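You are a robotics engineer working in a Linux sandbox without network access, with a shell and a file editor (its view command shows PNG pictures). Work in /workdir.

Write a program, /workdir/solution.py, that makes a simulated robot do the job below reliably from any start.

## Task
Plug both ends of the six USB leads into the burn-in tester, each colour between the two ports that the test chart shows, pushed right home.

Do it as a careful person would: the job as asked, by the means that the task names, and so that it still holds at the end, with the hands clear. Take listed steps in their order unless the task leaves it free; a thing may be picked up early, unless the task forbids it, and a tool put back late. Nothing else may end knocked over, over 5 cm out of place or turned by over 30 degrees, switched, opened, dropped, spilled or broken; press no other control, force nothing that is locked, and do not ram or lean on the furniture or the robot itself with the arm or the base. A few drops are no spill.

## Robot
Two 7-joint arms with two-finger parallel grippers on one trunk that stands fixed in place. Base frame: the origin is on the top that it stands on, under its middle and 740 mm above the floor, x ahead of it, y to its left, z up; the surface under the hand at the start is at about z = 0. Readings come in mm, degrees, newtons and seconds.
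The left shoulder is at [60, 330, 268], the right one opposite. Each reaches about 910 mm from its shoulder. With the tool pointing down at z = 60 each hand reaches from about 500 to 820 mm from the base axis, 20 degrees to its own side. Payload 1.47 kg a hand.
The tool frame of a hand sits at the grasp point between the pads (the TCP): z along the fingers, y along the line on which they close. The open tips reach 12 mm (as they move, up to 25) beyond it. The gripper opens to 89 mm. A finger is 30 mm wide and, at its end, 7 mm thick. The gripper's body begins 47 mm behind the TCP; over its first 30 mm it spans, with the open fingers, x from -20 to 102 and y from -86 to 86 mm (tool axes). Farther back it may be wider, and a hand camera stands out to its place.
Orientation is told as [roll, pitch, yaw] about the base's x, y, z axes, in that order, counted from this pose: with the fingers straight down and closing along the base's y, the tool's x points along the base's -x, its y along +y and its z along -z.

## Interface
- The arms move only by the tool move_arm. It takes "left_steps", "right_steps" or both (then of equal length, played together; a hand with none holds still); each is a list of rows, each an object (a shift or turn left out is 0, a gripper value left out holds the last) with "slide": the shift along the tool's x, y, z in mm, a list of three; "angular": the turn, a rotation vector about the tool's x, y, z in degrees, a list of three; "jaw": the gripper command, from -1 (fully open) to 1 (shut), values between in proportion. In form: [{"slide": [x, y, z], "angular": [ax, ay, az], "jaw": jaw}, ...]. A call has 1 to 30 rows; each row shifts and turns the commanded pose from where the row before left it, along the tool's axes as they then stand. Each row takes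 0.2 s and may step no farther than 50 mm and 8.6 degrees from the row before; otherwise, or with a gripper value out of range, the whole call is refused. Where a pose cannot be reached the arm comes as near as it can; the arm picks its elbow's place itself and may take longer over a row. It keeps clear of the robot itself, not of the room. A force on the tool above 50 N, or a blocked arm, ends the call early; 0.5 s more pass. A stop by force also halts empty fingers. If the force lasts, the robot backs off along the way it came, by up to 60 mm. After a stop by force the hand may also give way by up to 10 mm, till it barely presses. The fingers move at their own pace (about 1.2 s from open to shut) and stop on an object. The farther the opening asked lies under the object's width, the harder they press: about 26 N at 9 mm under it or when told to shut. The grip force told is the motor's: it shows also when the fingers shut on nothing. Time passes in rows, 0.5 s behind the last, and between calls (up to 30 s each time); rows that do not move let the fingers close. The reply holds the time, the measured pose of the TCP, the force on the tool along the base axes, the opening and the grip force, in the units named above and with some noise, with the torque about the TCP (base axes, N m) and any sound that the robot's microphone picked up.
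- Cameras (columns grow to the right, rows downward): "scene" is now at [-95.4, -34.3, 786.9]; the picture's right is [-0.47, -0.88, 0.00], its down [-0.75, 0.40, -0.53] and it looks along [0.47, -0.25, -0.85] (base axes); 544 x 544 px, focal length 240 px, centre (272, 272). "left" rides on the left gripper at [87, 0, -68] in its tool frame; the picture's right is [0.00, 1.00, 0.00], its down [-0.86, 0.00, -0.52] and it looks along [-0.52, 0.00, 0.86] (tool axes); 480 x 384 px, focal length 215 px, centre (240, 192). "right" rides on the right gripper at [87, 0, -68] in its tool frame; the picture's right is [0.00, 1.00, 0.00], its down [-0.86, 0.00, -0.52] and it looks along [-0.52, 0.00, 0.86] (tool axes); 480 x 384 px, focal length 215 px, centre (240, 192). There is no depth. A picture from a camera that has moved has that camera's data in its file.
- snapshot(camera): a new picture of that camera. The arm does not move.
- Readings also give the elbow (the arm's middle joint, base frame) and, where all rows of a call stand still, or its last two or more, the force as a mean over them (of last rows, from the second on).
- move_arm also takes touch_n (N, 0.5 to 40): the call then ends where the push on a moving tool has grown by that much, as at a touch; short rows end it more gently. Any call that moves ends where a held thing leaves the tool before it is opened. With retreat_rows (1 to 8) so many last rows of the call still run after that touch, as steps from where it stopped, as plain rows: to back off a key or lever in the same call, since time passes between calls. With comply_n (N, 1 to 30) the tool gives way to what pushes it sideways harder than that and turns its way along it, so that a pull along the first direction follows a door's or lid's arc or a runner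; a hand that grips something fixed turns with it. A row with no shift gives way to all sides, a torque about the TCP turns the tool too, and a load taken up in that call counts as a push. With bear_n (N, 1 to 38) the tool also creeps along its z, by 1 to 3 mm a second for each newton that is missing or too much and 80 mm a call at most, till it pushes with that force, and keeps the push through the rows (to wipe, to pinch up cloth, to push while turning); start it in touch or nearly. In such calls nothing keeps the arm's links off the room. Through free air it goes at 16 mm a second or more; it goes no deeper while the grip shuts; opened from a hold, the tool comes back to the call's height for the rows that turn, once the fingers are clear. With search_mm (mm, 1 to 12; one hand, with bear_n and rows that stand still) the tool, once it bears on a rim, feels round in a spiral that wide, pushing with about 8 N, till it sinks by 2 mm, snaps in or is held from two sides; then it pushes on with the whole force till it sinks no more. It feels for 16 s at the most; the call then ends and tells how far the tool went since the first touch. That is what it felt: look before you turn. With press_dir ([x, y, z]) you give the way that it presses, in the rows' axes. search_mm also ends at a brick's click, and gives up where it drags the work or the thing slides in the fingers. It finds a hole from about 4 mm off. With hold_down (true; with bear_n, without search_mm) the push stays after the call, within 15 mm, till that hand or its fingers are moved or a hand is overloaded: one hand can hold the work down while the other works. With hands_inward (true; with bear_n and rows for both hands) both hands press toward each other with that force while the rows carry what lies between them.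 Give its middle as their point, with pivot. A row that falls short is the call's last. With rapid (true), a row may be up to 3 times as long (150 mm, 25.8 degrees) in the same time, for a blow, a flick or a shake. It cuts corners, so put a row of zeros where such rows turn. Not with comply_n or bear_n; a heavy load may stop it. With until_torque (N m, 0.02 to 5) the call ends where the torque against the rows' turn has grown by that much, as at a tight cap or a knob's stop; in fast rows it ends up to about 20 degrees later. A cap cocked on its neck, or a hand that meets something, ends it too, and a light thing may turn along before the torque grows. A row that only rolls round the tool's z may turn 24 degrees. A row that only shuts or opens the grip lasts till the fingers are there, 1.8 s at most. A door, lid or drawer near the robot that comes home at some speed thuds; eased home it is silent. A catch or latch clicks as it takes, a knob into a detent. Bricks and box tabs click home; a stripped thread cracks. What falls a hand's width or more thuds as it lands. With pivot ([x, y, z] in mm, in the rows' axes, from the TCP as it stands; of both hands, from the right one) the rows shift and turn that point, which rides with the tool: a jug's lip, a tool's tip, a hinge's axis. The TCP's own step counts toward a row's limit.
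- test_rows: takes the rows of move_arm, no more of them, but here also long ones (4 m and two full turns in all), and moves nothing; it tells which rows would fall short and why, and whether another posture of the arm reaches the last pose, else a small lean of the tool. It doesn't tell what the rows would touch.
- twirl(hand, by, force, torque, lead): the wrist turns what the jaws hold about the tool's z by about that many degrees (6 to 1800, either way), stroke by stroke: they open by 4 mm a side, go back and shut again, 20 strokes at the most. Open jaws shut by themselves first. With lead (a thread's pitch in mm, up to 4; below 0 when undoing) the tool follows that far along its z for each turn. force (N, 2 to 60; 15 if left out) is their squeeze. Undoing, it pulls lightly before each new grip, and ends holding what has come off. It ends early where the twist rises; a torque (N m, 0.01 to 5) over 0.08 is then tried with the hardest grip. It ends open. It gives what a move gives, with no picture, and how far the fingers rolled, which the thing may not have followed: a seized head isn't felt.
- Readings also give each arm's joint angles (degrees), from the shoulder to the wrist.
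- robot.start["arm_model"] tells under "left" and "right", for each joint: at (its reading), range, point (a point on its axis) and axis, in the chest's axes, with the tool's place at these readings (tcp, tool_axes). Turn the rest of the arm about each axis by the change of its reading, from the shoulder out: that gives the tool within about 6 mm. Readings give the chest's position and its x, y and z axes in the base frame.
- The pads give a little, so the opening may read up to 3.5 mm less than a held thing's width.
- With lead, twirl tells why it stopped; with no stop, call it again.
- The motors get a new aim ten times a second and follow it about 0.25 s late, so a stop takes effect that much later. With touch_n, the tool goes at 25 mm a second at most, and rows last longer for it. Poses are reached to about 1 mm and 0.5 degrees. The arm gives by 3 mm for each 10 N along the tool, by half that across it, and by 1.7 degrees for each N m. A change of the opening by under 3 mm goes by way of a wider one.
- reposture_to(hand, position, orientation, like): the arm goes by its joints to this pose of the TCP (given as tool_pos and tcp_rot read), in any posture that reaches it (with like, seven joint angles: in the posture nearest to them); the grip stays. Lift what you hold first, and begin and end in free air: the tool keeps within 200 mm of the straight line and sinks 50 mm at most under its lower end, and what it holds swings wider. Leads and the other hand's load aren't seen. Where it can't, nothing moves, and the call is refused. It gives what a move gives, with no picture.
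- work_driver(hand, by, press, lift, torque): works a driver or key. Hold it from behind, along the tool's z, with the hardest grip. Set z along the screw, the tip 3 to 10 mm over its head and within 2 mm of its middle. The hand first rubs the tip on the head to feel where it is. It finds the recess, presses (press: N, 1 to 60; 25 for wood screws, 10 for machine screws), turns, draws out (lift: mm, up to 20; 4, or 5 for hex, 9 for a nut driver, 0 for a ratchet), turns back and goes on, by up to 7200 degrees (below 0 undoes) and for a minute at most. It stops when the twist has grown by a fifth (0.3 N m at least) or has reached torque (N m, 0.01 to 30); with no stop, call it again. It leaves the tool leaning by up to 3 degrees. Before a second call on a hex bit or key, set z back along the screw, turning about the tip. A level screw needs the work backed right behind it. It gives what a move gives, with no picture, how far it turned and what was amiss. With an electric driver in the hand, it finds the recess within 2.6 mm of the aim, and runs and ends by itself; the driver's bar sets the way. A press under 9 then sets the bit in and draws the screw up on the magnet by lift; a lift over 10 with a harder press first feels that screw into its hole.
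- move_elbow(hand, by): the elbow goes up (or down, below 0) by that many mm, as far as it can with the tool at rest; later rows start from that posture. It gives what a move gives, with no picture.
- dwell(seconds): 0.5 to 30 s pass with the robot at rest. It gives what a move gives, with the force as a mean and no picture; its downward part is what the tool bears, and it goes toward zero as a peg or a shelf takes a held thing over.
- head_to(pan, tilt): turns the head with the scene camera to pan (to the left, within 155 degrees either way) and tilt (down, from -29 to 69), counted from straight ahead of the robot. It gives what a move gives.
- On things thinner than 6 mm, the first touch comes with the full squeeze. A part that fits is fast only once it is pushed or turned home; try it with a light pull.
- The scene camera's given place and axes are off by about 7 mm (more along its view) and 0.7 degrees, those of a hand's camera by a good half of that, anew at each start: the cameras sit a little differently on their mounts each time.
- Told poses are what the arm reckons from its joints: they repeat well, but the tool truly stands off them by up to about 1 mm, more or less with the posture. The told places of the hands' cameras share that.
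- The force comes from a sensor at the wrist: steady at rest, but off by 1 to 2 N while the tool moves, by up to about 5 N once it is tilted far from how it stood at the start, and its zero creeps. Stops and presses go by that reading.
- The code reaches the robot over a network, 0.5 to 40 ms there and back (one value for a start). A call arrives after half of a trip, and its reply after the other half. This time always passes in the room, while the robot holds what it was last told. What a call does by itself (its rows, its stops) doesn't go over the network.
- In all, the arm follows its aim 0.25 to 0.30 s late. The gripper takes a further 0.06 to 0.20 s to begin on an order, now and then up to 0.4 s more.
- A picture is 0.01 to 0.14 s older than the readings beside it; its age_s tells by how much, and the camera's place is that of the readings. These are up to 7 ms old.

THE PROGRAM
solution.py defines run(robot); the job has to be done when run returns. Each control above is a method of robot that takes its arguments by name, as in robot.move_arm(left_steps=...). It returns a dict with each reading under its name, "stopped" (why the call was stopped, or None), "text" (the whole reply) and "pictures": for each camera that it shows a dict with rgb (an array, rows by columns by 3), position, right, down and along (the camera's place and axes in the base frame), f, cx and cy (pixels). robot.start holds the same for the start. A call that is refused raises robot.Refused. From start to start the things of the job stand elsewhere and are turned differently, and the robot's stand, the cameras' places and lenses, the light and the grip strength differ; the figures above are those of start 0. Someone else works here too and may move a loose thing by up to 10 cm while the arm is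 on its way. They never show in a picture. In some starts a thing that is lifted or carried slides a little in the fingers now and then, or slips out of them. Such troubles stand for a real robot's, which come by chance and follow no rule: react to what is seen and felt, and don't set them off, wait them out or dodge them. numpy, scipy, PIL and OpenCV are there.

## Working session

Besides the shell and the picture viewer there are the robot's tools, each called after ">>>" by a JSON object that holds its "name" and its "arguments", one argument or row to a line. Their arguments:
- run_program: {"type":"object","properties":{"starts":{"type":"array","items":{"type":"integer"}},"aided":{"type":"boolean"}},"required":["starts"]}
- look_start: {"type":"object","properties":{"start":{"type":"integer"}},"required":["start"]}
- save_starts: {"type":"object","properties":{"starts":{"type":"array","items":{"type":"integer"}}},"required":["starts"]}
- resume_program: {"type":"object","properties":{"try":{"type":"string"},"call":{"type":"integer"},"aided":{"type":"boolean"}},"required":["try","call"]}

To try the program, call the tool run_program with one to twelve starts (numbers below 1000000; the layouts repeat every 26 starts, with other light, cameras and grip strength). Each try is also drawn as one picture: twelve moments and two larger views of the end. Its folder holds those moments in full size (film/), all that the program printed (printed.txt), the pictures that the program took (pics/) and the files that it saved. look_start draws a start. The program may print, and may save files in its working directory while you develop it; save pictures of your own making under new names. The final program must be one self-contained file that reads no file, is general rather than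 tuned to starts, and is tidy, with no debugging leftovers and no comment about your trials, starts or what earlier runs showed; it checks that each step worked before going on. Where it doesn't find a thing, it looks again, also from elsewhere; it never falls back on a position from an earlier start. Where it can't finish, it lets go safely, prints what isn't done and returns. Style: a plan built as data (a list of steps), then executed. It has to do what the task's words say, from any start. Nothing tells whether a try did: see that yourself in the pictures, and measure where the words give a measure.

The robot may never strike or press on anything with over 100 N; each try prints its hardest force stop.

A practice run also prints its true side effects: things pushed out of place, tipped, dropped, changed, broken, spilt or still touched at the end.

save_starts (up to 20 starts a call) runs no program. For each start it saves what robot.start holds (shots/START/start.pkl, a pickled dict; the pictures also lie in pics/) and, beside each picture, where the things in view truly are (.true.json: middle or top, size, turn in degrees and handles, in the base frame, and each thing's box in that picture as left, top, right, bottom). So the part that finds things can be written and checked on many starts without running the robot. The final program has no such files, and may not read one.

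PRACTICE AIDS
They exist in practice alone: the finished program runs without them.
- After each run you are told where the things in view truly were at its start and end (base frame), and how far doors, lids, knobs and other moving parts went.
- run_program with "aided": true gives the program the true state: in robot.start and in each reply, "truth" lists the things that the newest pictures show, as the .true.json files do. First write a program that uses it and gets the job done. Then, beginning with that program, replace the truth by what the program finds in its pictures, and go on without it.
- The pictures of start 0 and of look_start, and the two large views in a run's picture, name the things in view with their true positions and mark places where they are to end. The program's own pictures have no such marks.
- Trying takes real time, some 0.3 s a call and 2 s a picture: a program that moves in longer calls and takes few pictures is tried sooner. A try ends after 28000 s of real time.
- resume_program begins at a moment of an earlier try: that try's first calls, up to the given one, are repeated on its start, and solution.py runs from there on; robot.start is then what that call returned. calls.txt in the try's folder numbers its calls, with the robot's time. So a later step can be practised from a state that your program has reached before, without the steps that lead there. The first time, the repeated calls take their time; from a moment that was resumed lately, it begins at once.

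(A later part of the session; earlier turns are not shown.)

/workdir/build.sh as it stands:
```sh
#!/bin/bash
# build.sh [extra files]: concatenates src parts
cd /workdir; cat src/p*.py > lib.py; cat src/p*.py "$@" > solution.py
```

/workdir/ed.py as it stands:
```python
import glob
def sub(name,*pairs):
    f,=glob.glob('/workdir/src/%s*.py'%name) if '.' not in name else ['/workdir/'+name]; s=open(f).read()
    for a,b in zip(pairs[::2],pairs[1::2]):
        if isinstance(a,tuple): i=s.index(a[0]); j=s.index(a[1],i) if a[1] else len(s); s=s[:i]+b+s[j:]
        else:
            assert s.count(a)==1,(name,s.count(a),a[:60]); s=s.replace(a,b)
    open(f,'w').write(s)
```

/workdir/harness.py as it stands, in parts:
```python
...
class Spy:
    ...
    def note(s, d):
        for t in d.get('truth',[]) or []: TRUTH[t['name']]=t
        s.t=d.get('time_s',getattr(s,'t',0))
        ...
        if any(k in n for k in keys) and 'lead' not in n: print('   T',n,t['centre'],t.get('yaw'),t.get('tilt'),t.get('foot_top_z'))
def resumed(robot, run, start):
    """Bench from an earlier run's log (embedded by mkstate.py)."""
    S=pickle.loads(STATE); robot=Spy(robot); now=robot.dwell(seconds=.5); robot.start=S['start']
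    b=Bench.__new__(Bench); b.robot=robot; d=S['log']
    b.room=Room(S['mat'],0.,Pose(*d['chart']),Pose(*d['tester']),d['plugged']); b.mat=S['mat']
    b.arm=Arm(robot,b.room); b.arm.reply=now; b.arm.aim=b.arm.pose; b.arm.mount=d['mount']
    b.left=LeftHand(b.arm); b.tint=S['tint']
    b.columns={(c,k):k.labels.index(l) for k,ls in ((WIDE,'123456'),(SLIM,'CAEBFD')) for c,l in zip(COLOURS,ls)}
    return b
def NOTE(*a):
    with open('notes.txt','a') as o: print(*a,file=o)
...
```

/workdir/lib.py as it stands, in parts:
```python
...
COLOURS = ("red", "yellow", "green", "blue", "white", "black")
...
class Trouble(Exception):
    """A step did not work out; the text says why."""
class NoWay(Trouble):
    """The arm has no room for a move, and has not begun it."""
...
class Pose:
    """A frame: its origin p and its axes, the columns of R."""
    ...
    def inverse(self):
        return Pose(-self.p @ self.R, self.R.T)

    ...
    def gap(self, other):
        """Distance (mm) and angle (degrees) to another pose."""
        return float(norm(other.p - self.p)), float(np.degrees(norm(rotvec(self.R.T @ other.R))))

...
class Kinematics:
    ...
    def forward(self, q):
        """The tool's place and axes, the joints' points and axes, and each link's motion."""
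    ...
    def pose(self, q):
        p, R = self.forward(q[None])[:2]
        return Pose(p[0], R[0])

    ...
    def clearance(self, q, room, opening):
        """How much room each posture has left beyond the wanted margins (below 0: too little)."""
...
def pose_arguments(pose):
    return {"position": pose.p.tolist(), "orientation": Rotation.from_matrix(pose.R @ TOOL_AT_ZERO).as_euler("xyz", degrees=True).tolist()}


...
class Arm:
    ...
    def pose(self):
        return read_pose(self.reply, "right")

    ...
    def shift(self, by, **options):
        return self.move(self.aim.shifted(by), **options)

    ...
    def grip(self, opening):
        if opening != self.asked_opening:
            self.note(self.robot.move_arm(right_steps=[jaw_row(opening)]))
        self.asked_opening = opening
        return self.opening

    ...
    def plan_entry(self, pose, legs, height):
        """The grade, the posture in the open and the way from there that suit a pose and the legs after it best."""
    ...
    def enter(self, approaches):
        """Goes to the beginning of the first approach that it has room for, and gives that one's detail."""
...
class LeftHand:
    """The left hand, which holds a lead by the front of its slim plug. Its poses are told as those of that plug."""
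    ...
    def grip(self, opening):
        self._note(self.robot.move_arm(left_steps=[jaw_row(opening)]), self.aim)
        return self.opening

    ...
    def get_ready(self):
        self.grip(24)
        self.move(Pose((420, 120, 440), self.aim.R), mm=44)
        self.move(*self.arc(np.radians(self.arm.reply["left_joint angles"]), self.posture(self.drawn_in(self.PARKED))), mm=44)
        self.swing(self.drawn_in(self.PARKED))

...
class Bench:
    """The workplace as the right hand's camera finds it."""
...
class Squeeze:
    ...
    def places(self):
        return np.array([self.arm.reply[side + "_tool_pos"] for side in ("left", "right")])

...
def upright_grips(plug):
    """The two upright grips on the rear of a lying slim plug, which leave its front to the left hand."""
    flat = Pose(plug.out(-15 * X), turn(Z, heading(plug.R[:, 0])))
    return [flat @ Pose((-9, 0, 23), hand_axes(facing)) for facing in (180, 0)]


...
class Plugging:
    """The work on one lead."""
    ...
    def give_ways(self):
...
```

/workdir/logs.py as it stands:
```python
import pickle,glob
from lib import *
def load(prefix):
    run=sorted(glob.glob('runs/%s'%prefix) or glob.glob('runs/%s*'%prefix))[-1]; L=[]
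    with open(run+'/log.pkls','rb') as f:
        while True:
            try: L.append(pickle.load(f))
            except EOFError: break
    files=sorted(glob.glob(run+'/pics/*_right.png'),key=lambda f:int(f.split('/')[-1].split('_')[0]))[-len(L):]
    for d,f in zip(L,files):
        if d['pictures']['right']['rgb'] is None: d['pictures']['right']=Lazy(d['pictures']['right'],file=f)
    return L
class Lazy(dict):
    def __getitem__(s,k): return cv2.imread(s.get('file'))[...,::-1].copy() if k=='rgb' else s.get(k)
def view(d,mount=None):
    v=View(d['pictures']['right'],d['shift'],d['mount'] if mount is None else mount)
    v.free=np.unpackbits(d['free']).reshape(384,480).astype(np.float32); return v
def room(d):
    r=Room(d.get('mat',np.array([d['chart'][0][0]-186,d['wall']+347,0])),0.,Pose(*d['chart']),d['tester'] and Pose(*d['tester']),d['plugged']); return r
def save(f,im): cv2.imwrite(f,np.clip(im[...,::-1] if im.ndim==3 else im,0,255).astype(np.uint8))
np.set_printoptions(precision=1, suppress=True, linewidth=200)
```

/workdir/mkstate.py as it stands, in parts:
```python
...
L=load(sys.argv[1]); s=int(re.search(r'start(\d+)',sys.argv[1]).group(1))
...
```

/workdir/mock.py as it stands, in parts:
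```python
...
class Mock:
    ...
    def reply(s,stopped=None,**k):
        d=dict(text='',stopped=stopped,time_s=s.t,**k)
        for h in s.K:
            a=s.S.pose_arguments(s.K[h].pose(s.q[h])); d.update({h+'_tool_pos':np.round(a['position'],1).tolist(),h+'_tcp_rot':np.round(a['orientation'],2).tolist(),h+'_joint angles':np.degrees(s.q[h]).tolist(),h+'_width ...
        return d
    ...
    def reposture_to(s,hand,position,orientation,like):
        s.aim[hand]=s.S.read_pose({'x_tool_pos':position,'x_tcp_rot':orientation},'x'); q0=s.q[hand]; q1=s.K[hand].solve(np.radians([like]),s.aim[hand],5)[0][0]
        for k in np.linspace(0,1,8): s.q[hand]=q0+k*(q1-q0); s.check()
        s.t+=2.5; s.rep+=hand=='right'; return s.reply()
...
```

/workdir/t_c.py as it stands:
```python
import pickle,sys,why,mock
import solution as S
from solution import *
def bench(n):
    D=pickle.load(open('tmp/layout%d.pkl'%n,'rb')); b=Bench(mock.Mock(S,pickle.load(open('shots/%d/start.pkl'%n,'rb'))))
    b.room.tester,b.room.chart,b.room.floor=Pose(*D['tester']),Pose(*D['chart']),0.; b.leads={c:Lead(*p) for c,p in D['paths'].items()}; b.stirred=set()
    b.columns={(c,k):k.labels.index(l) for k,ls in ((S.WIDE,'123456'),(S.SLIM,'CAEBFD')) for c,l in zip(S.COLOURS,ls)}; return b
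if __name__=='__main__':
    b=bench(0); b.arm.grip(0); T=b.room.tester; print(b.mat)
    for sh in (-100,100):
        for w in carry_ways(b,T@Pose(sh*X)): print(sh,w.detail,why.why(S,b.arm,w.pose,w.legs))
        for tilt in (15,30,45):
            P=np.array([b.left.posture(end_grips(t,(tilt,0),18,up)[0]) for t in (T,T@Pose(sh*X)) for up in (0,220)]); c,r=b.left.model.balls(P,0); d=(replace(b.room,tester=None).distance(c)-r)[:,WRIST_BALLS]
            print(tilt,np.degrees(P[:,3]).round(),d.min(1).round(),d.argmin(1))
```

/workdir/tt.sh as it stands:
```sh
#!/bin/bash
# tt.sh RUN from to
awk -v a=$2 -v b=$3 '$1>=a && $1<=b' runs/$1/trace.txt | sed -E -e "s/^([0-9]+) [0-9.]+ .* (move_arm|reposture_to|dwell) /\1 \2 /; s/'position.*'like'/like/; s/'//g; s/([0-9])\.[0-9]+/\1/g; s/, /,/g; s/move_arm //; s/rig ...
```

```bash
cd /workdir && for p in "120 64 73" "117 311 320" "114 198 206"; do set -- $p; echo == $1; ./tt.sh 031_start$1 $2 $3 130; done; cat mkstate.py; grep -h -i "refus" runs/0[0-2]*/printed.txt | cut -c1-200 | sort | uniq -c | sort -rn | head -5
```

```text
== 120
64 RP {like: [-20,15,88,116,116,-38,-72]} -> [425,42,271] [-29,33,169] q [-20,16,89,117,116,-38,-71] F [0,0,0] w 22   
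65 RP {like: [-23,31,109,114,150,-78,-92]} -> [218,-63,280] [-0,0,-172] q [-22,34,110,115,147,-80,-89] F [-0,-0,0] w 22   
66 {R2} -> [218,-63,280] [-0,-0,-172] q [-21,35,110,115,148,-80,-89] F [0,0,0] w 22   
67 RP {like: [-23,31,109,114,150,-78,-92]} -> [218,-63,279] [0,-0,-172] q [-21,35,110,115,148,-80,-89] F [0,-0,0] w 22   
68 {R2} -> [218,-63,279] [0,-0,-172] q [-21,35,110,115,148,-80,-89] F [0,-0,0] w 22   
69 RP {like: [-23,31,109,114,150,-78,-92]} -> [218,-63,279] [0,-0,-172] q [-21,35,110,115,148,-80,-89] F [0,-0,0] w 22   
70 {R2} -> [218,-63,279] [0,-0,-172] q [-21,35,110,115,148,-80,-89] F [0,0,0] w 22   
71 RP {like: [-23,31,109,114,150,-78,-92]} -> [218,-63,279] [0,-0,-172] q [-21,35,110,115,148,-80,-89] F [0,-0,0] w 22   
72 {R2} -> [218,-63,279] [0,-0,-172] q [-21,35,110,115,148,-80,-89] F [0,-0,0] w 22   
73 {R1} -> [218,-63,279] [0,-0,-172] q [-21,35,110,115,148,-80,-89] F [0,-0,0] w 24   
== 117
311 {R6} -> [449,-472,233] [-0,15,-180] q [-46,-22,21,140,19,48,-36] F [0,-0,-0] w 18   
313 {R1} -> [449,-472,233] [-0,15,-180] q [-46,-22,21,140,19,48,-36] F [-0,0,-0] w 22   
314 {R8} -> [271,-437,85] [0,0,142] q [-49,-38,28,173,24,44,-6] F [-0,0,-0] w 22   
316 {R7} -> [173,-450,109] [0,-14,107] q [-68,-46,18,172,17,69,6] F [-0,0,0] w 22   
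318 {R7} -> [208,-497,109] [-0,-15,142] q [-65,-28,19,161,7,61,-16] F [-0,-0,-0] w 22   
320 {R1} -> [208,-497,109] [-0,-15,142] q [-65,-28,19,161,7,61,-16] F [-0,-0,0] w 24   
== 114
198 RP {like: [41,-14,-6,122,167,-60,-136]} -> [341,-199,279] [-0,15,176] q [43,-15,-8,122,167,-60,-136] F [-0,0,0] w 21   
199 {R10} -> [223,-254,64] [0,15,176] q [38,-20,11,168,159,-23,-108] F [0,0,-0] w 21   
201 {R4} -> [249,-323,83] [0,15,176] q [38,-28,-16,169,149,-28,-128] F [0,-0,0] w 21   
203 {R4} -> [370,-318,181] [0,15,176] q [58,-18,-43,137,156,-44,-146] F [0,0,0] w 21   
204 RP {like: [36,-17,-29,138,116,-35,-113]} -> [467,-458,254] [14,40,171] q [36,-17,-29,137,118,-36,-116] F [-0,0,0] w 21   
205 RP {like: [14,-15,-15,138,78,-27,-83]} -> [527,-512,342] [25,57,-179] q [16,-15,-16,138,85,-29,-88] F [-0,1,0] w 21  stopped (
206 {R1} -> [527,-511,342] [25,57,-179] q [16,-15,-16,138,85,-29,-88] F [0,3,0] w 24   
import sys,re
from logs import *
L=load(sys.argv[1]); s=int(re.search(r'start(\d+)',sys.argv[1]).group(1))
st=pickle.load(open(f'shots/{s}/start.pkl','rb')); mat=find_mat([View(p) for p in st['pictures'].values()])[0]
st['pictures']={'right':{'position':st['pictures']['right']['position']}}; st.pop('text',0); st.pop('truth',0)
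d={k:v for k,v in L[int(sys.argv[2]) if len(sys.argv)>2 else -1].items() if k in('wall','chart','tester','plugged','mount')}
open('state.py','w').write('STATE=%r\n'%pickle.dumps(dict(start=st,log=d,mat=mat,tint=camera_tint([view(d) for d in L[1:8]],mat))))
      3 Refused: it found no way there; nothing moved
      3     raise Trouble(f"the arm cannot change its posture ({refusal})")
```

```bash
cd /workdir && export OMP_NUM_THREADS=1 OPENBLAS_NUM_THREADS=1; cat >> t_c.py <<'E'
def at(run,call):
    """offline Bench in the state of a run at a call"""
    import re,logs
    n=int(run.split('start')[1]); b=bench(n%26); R=b.robot; b.left.get_ready()
    lines=[l for l in open('runs/%s/trace.txt'%run) if int(l.split()[0])<=call]; l=lines[-1]; t=float(l.split()[1])
    d=[d for d in logs.load(run) if int(d['tag'].split()[-1])<=t][-1]
    b.room.tester,b.room.chart,b.room.plugged,b.room.mat=Pose(*d['tester']),Pose(*d['chart']),d['plugged'],d['mat']; b.mat=d['mat']
    R.q['right']=np.radians(eval(re.search(r' q (\[.*?\])',l).group(1))); R.w['right']=float(re.search(r' w ([\d.]+)',l).group(1)); R.aim['right']=R.K['right'].pose(R.q['right'])
    b.arm.reply=R.reply(); b.arm.aim=b.arm.pose; return b
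E
cat > /tmp/a.py <<'E'
from t_c import *
import time
for run,call,fl in (('031_start107',303,1),('031_start105',393,1),('031_start114',640,1),('031_start117',137,1)):
    b=at(run,call); w=Plugging(b,'green'); w.held=upright_grips(Pose())[fl].inverse(); K=b.arm.model; r=K.route
    def route(s,g,room,o):
        t=time.time(); a=r(s,g,room,o); print('  route',np.degrees(s).round(),np.degrees(g).round(),K.clearance(np.array([s,g]),room,o),a and len(a),'%.1f'%(time.time()-t)); return a
    K.route=route; print(run)
    try: b.arm.enter(w.give_ways()); print('ok',b.arm.aim.p,np.degrees(b.arm.posture))
    except Trouble as e: print(e)
E
python /tmp/a.py | sed -e 's/\.\([] ]\)/\1/g; s/  */ /g' | head -50; ./tt.sh 031_start117 120 131 130
```

```text
031_start107
 route [ 25 -43 -39 138 -84 11 49] [-19 -36 0 112 22 83 135] [105 151.9] 1 0.0
ok [ 411.4 -356.9 506.6] [-18.9 -35.7 0.2 111.9 21.6 82.7 134.7]
031_start105
 route [-11 5 63 115 105 -18 -55] [ -5 -47 3 119 16 81 152] [140.8 148.6] 1 0.0
ok [ 354.1 -273.5 506.6] [ -4.9 -48.2 2.4 119.3 16.3 82.5 151.9]
031_start114
 route [ 1 -15 48 120 166 -24 -122] [-20 -52 20 117 32 86 151] [131.9 133.2] 2 0.0
ok [ 342.5 -164.3 506.6] [-19.6 -51.5 20 116.7 31.8 86 151.3]
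031_start117
 route [ 62 -36 -19 132 102 -18 80] [-10 -47 6 119 19 82 151] [ 73.2 157.5] 3 0.0
ok [ 341.3 -271.4 506.6] [ -9.6 -50.6 4.4 119.9 18.9 84.6 150.6]
120 {R4} -> [343,-456,362] [0,0,-14] q [70,-22,-71,99,160,-88,15] F [-0,0,-0] w 12   
121 {R1} -> [346,-450,362] [0,0,-14] q [70,-21,-71,99,160,-88,15] F [-0,0,-0] w 12   
122 RP {like: [54,-25,-42,114,139,-48,47]} -> [487,-419,368] [9,-41,-25] q [53,-25,-43,114,140,-48,46] F [-0,0,-0] w 12   
123 RP {like: [37,-29,-14,129,118,-8,79]} -> [542,-241,449] [53,-62,-37] q [37,-29,-14,130,118,-8,79] F [-0,0,-0] w 12   
124 {R2} -> [532,-243,479] [53,-62,-37] q [55,-34,-24,126,115,-20,77] F [-0,0,-0] w 12   
125 {R2} -> [532,-243,479] [53,-62,-37] q [55,-34,-24,126,115,-20,77] F [-0,0,-0] w 12   
126 {R2} -> [532,-243,479] [53,-62,-37] q [55,-34,-24,126,115,-20,77] F [-0,0,-0] w 12   
127 {R2} -> [532,-243,479] [53,-62,-37] q [55,-34,-24,126,115,-20,77] F [-0,0,-0] w 12   
128 {R2} -> [532,-243,479] [53,-62,-37] q [55,-34,-24,126,115,-20,77] F [-0,0,-0] w 12   
129 RP {like: [51,-21,-30,124,93,-10,86]} -> [605,-263,450] [23,-70,-8] q [50,-21,-29,124,93,-9,87] F [-0,0,-0] w 12   
130 {R3} -> [536,-271,451] [22,-70,-7] q [58,-37,-28,133,98,-23,78] F [-0,0,-0] w 12   
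131 RP {like: [55,-33,-20,134,95,-11,85]} -> [520,-169,453] [29,-71,-1] q [53,-33,-18,134,98,-10,83] F [-0,0,-0] w 12   
```

```bash
cd /workdir && export OMP_NUM_THREADS=1 OPENBLAS_NUM_THREADS=1; cat > /tmp/e.py <<'E'
from ed import sub
sub('p2',('    def route(','        trees = '),'''    def route(self, start, goal, room, opening, detour=False):
        """Postures that lead from one posture to another through free air, the tool staying high; or None."""
        ends = np.array([start, goal])
        margins, lowest = self.clearance(ends, room, opening) - 1, self.forward(ends)[0][:, 2].min() - 40

        def free(a, b):
            line = np.linspace(a, b, 2 + int(np.abs(b - a).max() / 0.06))
            p, R = self.forward(line)[:2]
            wanted = np.minimum(25, (margins + 40 * cdist(line, ends, "chebyshev")).min(1))
            return (not (detour and a is start and b is goal) and lowest < p[:, 2].min() and p[:, 2].max() < 545
                    and R[:, 2, 2].max() < -0.2 and (self.clearance(line, room, opening) >= wanted).all())

        if free(start, goal):
            return [goal]
''')
sub('p3',('    def take_posture(','    def plan_entry('),'''    def turn_joints(self, q):
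        """Goes by the joints to a posture not far off. Tells whether the robot took the order."""
        pose = self.model.pose(q)
        try:
            stopped = self.note(self.robot.reposture_to(hand="right", **pose_arguments(pose), like=np.degrees(q).tolist()))
        except self.robot.Refused:
            NOTE('refused', np.degrees(self.posture).round(), np.degrees(q).round(), self.pose.p.round(), pose.p.round())
            return False
        self.aim = self.pose if stopped else pose
        if stopped:
            raise Trouble(f"the arm was stopped ({stopped})")
        return True

    def take_posture(self, goal):
        """Goes to a posture by the joints, round the things of the room."""
        route, stuck = [], False
        for _ in range(30):
            route = route or self.model.route(self.posture, goal, replace(self.room, shy=True), self.opening, stuck)
            if route is None:
                break
            count = 1 + int(np.abs(route[0] - self.posture)[:6].max() / 0.8)
            for part in dict.fromkeys(min(1, strides / count) for strides in (1, 1.5, 0.6, 2)):
                q = self.posture + part * (route[0] - self.posture)
                stuck = not self.turn_joints(q)
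                if not stuck:
                    break
            if not stuck and part == 1 and len(route) == 1:
                return
            route = [] if stuck or np.abs(q - self.posture).max() > 0.3 else route[int(part):]
        raise NoWay("no free way for the arm")

''')
E
python /tmp/e.py; cat > exp.py <<'E'
def run(robot):
    robot=Spy(robot); b=Bench(robot); b.left.get_ready(); a=b.arm; a.grip(12); a.shift(60*Z)
    for s,g in (([-11,5,63,115,105,-18,-55],[-5,-47,3,119,16,81,152]),([2,14,65,107,113,-38,-80],[-20,-52,20,117,32,86,151]),([37,-29,-14,130,118,-8,79],[-10,-47,6,119,19,82,151])):
        s,g=np.radians(s),np.radians(g)
        for part in (.1,.2,.3,.4,.5,.7,1):
            try: a.take_posture(s)
            except Trouble as e: NOTE(e); break
            q=s+part*(g-s); p0=a.posture
            if a.turn_joints(q): NOTE('ok',part,np.degrees(q).round(),np.degrees(a.posture-q).round(),np.degrees(p0-s).round())
E
./build.sh harness.py exp.py
```

```text
(no output)
```

>>> {"name": "run_program", "arguments": {
  "starts": [3],
  "aided": true
}}

```text
start 3: the program ran to its end; ended at 101 s after 49 calls; force stops 0; side effects: none; picture: runs/032_start3/film.png
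truly, at the start (base frame, mm): red usb lead middle [374.0, -229.0, 2.0]; red wide plug middle [509.0, -271.0, 5.0], turned -105.0 degrees; red slim plug middle [241.0, -194.0, 4.0], turned -98.0 degrees; yellow usb lead middle [330.0, -510.0, 2.0]; yellow wide plug middle [457.0, -574.0, 4.0], turned -117.0 degrees; yellow slim plug middle [206.0, -447.0, 4.0], turned -117.0 degrees; green usb lead middle [263.0, -88.0, 2.0]; green wide plug middle [405.0, -100.0, 4.0], turned -95.0 degrees; green slim plug middle [124.0, -76.0, 4.0], turned -95.0 degrees; blue usb lead middle [511.0, -613.0, 2.0]; blue wide plug middle [653.0, -605.0, 4.0], turned -87.0 degrees; blue slim plug middle [371.0, -620.0, 4.0], turned -87.0 degrees; white usb lead middle [301.0, -225.0, 4.0]; white wide plug middle [443.0, -216.0, 4.0], turned -85.0 degrees; white slim plug middle [162.0, -231.0, 4.0], turned -88.0 degrees; black usb lead middle [388.0, -490.0, 3.0]
truly, at the end (base frame, mm): red usb lead middle [374.0, -229.0, 2.0]; red wide plug middle [509.0, -271.0, 5.0], turned -105.0 degrees; red slim plug middle [241.0, -194.0, 4.0], turned -98.0 degrees; yellow usb lead middle [330.0, -510.0, 2.0]; yellow wide plug middle [457.0, -574.0, 4.0], turned -117.0 degrees; yellow slim plug middle [206.0, -447.0, 4.0], turned -117.0 degrees; green usb lead middle [263.0, -88.0, 2.0]; green wide plug middle [405.0, -100.0, 4.0], turned -95.0 degrees; green slim plug middle [124.0, -76.0, 4.0], turned -95.0 degrees; blue usb lead middle [511.0, -613.0, 2.0]; white usb lead middle [301.0, -225.0, 4.0]; white wide plug middle [443.0, -216.0, 4.0], turned -85.0 degrees; white slim plug middle [162.0, -231.0, 4.0], turned -88.0 degrees; black wide plug middle [530.0, -481.0, 4.0], turned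 -87.0 degrees; press iron middle [500.0, 483.0, 138.0], turned -90.0 degrees; guide rod middle [425.0, 455.0, 103.0], turned -90.0 degrees
```

```bash
cd /workdir && sed -e 's/\.\([] ]\)/\1/g; s/  */ /g' runs/032_start3/notes.txt | cut -c1-140 | head -40
```

```text
ok 0.1 [-10 -0 57 115 96 -8 -34] [ 0 0 -0 -0 2 -0 -2] [ 0 -0 -1 -0 1 0 -1]
ok 0.2 [-10 -5 51 116 87 2 -14] [ 1 0 -1 -0 1 -1 -0] [ 1 -1 -2 0 -0 1 0]
ok 0.3 [ -9 -11 45 116 78 12 7] [-0 -0 0 0 0 0 -0] [-1 0 0 -0 1 0 -1]
ok 0.4 [ -9 -16 39 117 69 22 28] [ 2 0 -1 0 -1 -1 1] [ 1 -0 -1 1 -1 1 1]
ok 0.5 [ -8 -21 33 117 60 32 48] [ 1 0 -1 0 -1 -0 0] [ 0 0 -0 -0 1 -0 -1]
ok 0.7 [ -7 -31 21 118 43 51 90] [ 0 -0 -0 0 0 -0 -0] [ 1 -1 -1 0 -0 1 0]
ok 1 [ -5 -47 3 119 16 81 152] [-2 -0 1 0 1 0 -1] [-1 0 1 -0 1 0 -1]
ok 0.1 [ -0 7 60 108 105 -26 -57] [ 2 -0 -2 -0 0 -0 -0] [ 0 -1 -0 1 -1 1 1]
ok 0.2 [ -2 1 56 109 97 -13 -34] [ 3 0 -3 -1 3 -0 -4] [ 1 -0 -1 0 0 0 0]
ok 0.3 [ -5 -6 52 110 89 -1 -11] [ 2 0 -2 0 -1 -1 1] [ 2 -0 -2 -0 0 0 0]
ok 0.4 [ -7 -12 47 111 81 12 12] [ 2 0 -1 0 -1 -1 0] [-0 0 1 0 -0 -0 0]
ok 0.5 [ -9 -19 42 112 72 24 35] [-1 -0 1 -0 0 0 0] [ 1 -1 -1 -0 1 1 -1]
ok 0.7 [-13 -32 34 114 56 49 82] [ 1 0 -1 0 -1 -1 0] [-1 0 1 0 0 -0 -0]
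ok 1 [-20 -52 20 117 32 86 151] [-0 -0 -0 0 -0 -0 -0] [-0 0 0 0 -0 0 0]
ok 0.1 [ 32 -31 -12 129 108 1 86] [-1 0 1 0 -1 -0 2] [-1 0 1 0 0 1 0]
no free way for the arm
```

```bash
cd /workdir && export OMP_NUM_THREADS=1 OPENBLAS_NUM_THREADS=1; cat > /tmp/e.py <<'E'
from ed import sub
sub('p2',"        margins, lowest = self.clearance(ends, room, opening) - 1, self.forward(ends)[0][:, 2].min() - 40\n",
"        places, axes = self.forward(ends)[:2]\n        margins, lowest, flattest = self.clearance(ends, room, opening) - 1, places[:, 2].min() - 40, max(-0.2, axes[:, 2, 2].max() + 0.05)\n",
"R[:, 2, 2].max() < -0.2","R[:, 2, 2].max() < flattest")
sub('mkstate.py',"f'shots/{s}/start.pkl'","f'shots/{s%26}/start.pkl'","mat=mat,tint","mat=L[-1]['mat'],shift=L[-1]['shift'],tint")
sub('harness.py',"b.left=LeftHand(b.arm); b.tint=S['tint']","b.left=LeftHand(b.arm); b.tint=S['tint']; b.arm.camera_shift=S['shift']; b.home=None; b.loose=list(COLOURS); b.leads={}; b.stirred=set(COLOURS)","def resumed(robot, run, start)","def resumed(robot)")
sub('p3',"        except self.robot.Refused:\n            NOTE('refused', ","        except self.robot.Refused as e:\n            NOTE('refused', str(e)[:60], ")
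sub('exp.py',"robot=Spy(robot); b=Bench(robot); b.left.get_ready(); a=b.arm; a.grip(12); a.shift(60*Z)","b=resumed(robot); a=b.arm")
E
python /tmp/e.py; python mkstate.py 031_start117 15; ./build.sh harness.py state.py exp.py
```

```text
(no output)
```

>>> {"name": "resume_program", "arguments": {
  "try": "031_start117",
  "call": 121
}}

```text
start 117: the program ran to its end; ended at 232 s after 37 calls; force stops 0; side effects: lt yellow c is still touched; picture: runs/033_start117/film.png
truly, at the start (base frame, mm): red usb lead middle [314.0, -233.0, 2.0]; red wide plug middle [454.0, -203.0, 4.0], turned -78.0 degrees; red slim plug middle [178.0, -262.0, 4.0], turned -78.0 degrees; yellow usb lead middle [287.0, -485.0, 3.0]; yellow wide plug middle [427.0, -504.0, 4.0], turned -94.0 degrees; green usb lead middle [270.0, -15.0, 2.0]; green wide plug middle [410.0, -41.0, 4.0], turned -101.0 degrees; green slim plug middle [133.0, 11.0, 4.0], turned -101.0 degrees; blue usb lead middle [435.0, -559.0, 2.0]; blue wide plug middle [577.0, -548.0, 4.0], turned -86.0 degrees; blue slim plug middle [296.0, -570.0, 4.0], turned -86.0 degrees; white usb lead middle [384.0, -62.0, 2.0]; white wide plug middle [518.0, -13.0, 4.0], turned -70.0 degrees; black usb lead middle [316.0, -495.0, 2.0]; black wide plug middle [453.0, -456.0, 4.0], turned -81.0 degrees; small round bulb middle [465.0, 49.0, 44.0], turned -90.0 degrees
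truly, at the end (base frame, mm): red usb lead middle [314.0, -233.0, 2.0]; red wide plug middle [454.0, -203.0, 4.0], turned -78.0 degrees; red slim plug middle [178.0, -262.0, 4.0], turned -78.0 degrees; yellow usb lead middle [589.0, -192.0, 482.0]; yellow wide plug middle [594.0, -176.0, 342.0], turned -41.0 degrees; yellow slim plug middle [561.0, -209.0, 537.0], turned -62.0 degrees; green usb lead middle [270.0, -15.0, 2.0]; green wide plug middle [410.0, -41.0, 4.0], turned -101.0 degrees; green slim plug middle [133.0, 11.0, 4.0], turned -101.0 degrees; blue usb lead middle [435.0, -559.0, 2.0]; white usb lead middle [384.0, -62.0, 2.0]; white wide plug middle [518.0, -13.0, 4.0], turned -70.0 degrees; black usb lead middle [316.0, -495.0, 2.0]; press iron middle [450.0, 533.0, 138.0], turned -90.0 degrees; guide rod middle [375.0, 505.0, 103.0], turned -90.0 degrees
```

```bash
cd /workdir && sed -e 's/\.\([] ]\)/\1/g; s/  */ /g' runs/033*/notes.txt | cut -c1-170 | head -40
```

```text
ok 0.1 [-10 -0 57 115 96 -8 -34] [ 1 -0 -2 -0 1 0 -2] [ 2 -0 -2 0 -1 0 1]
ok 0.2 [-10 -5 51 116 87 2 -14] [ 1 0 -1 0 0 -0 -1] [-0 -0 0 0 0 0 -0]
refused it found no way there; nothing moved [-12 5 64 115 106 -18 -56] [ -9 -11 45 116 78 12 7] [532 29 328] [556 22 453]
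refused it found no way there; nothing moved [-12 5 64 115 106 -18 -56] [ -9 -16 39 117 69 22 28] [531 30 328] [544 7 480]
refused it found no way there; nothing moved [-12 5 64 115 106 -18 -56] [ -8 -21 33 117 60 32 48] [531 30 328] [527 -18 498]
refused it found no way there; nothing moved [-12 5 64 115 106 -18 -56] [ -7 -31 21 118 43 51 90] [531 30 328] [479 -96 515]
refused it found no way there; nothing moved [-12 5 64 115 106 -18 -56] [ -5 -47 3 119 16 81 152] [531 30 328] [ 364 -272 506]
ok 0.1 [ -0 7 60 108 105 -26 -57] [ 1 -0 -1 -0 1 0 -1] [ 0 0 -0 -0 0 -0 -0]
refused it found no way there; nothing moved [ 2 14 65 107 113 -38 -80] [ -2 1 56 109 97 -13 -34] [466 73 312] [527 82 429]
refused it found no way there; nothing moved [ 2 14 65 107 113 -38 -80] [ -5 -6 52 110 89 -1 -11] [466 73 312] [531 79 480]
refused it found no way there; nothing moved [ 2 14 65 107 113 -38 -80] [ -7 -12 47 111 81 12 12] [466 73 312] [522 71 516]
refused it found no way there; nothing moved [ 2 14 65 107 113 -38 -80] [ -9 -19 42 112 72 24 35] [466 73 312] [505 55 538]
refused it found no way there; nothing moved [ 2 14 65 107 113 -38 -80] [-13 -32 34 114 56 49 82] [466 73 312] [458 -6 543]
refused it found no way there; nothing moved [ 2 14 65 107 113 -38 -80] [-20 -52 20 117 32 86 151] [466 73 312] [ 342 -166 506]
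ok 0.1 [ 32 -31 -12 129 108 1 86] [-1 0 1 0 -2 0 2] [-1 -0 1 1 -4 0 4]
ok 0.2 [ 28 -33 -10 128 98 10 93] [-1 0 1 -0 -0 0 1] [ 0 0 -0 0 -1 0 1]
no free way for the arm
```

```bash
cd /workdir && export OMP_NUM_THREADS=1 OPENBLAS_NUM_THREADS=1; cat > /tmp/a.py <<'E'
from t_c import *
import re,glob
K=bench(13).arm.model
def f(a,b):
    A,B=K.pose(np.radians(a)),K.pose(np.radians(b)); return round(A.gap(B)[1]),round(np.degrees(np.arccos(A.R[2]@B.R[2]*.9999))),round(np.degrees(np.arccos(-B.R[2,2]*.9999)))
s=[-12,5,64,115,106,-18,-56]; t=[2,14,65,107,113,-38,-80]; u=[37,-29,-14,130,118,-8,79]
print('ok',f(s,[-10,-5,51,116,87,2,-14]),f(t,[0,7,60,108,105,-26,-57]),f(u,[28,-33,-10,128,98,10,93]))
print('no',f(s,[-9,-11,45,116,78,12,7]),f(t,[-2,1,56,109,97,-13,-34]),f(s,[-5,-47,3,119,16,81,152]),f(t,[-20,-52,20,117,32,86,151]))
L=[]
for fn in glob.glob('runs/031*/trace.txt'):
    p=None
    for l in open(fn):
        q=eval(re.search(r' q (\[.*?\])',l).group(1)); w=float(re.search(r' w ([\d.]+)',l).group(1))
        if 'reposture' in l and 10<w<14: L.append(f(p,q))
        p=q
L=np.array(L); print(len(L),np.sort(L,0)[-8:].T)
E
python /tmp/a.py; ./tt.sh 033_start117 20 40 110 | tail -4
```

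```text
ok (24, 23, 67) (20, 18, 61) (18, 14, 87)
no (34, 33, 68) (36, 35, 69) (141, 80, 30) (156, 78, 30)
294 [[59 59 62 62 64 71 84 87]
 [52 54 55 56 56 57 64 65]
 [77 78 78 78 78 78 78 79]]
23 RP {like: [37,-29,-14,130,118,-8,79]} -> [543,-238,446] [52,-63,-36] q [36,-29,-13,131,114,-8,83] F [-0,0,-
24 RP {like: [32,-30,-12,128,108,1,86]} -> [549,-233,505] [67,-67,-45] q [32,-31,-11,129,106,1,89] F [0,-0,-1]
25 RP {like: [37,-29,-14,130,118,-8,79]} -> [543,-238,446] [52,-62,-36] q [37,-29,-14,130,117,-8,80] F [0,-0,-
26 RP {like: [27,-32,-10,127,98,10,93]} -> [543,-224,554] [79,-71,-50] q [27,-32,-9,128,98,10,94] F [0,-0,-0] 
```

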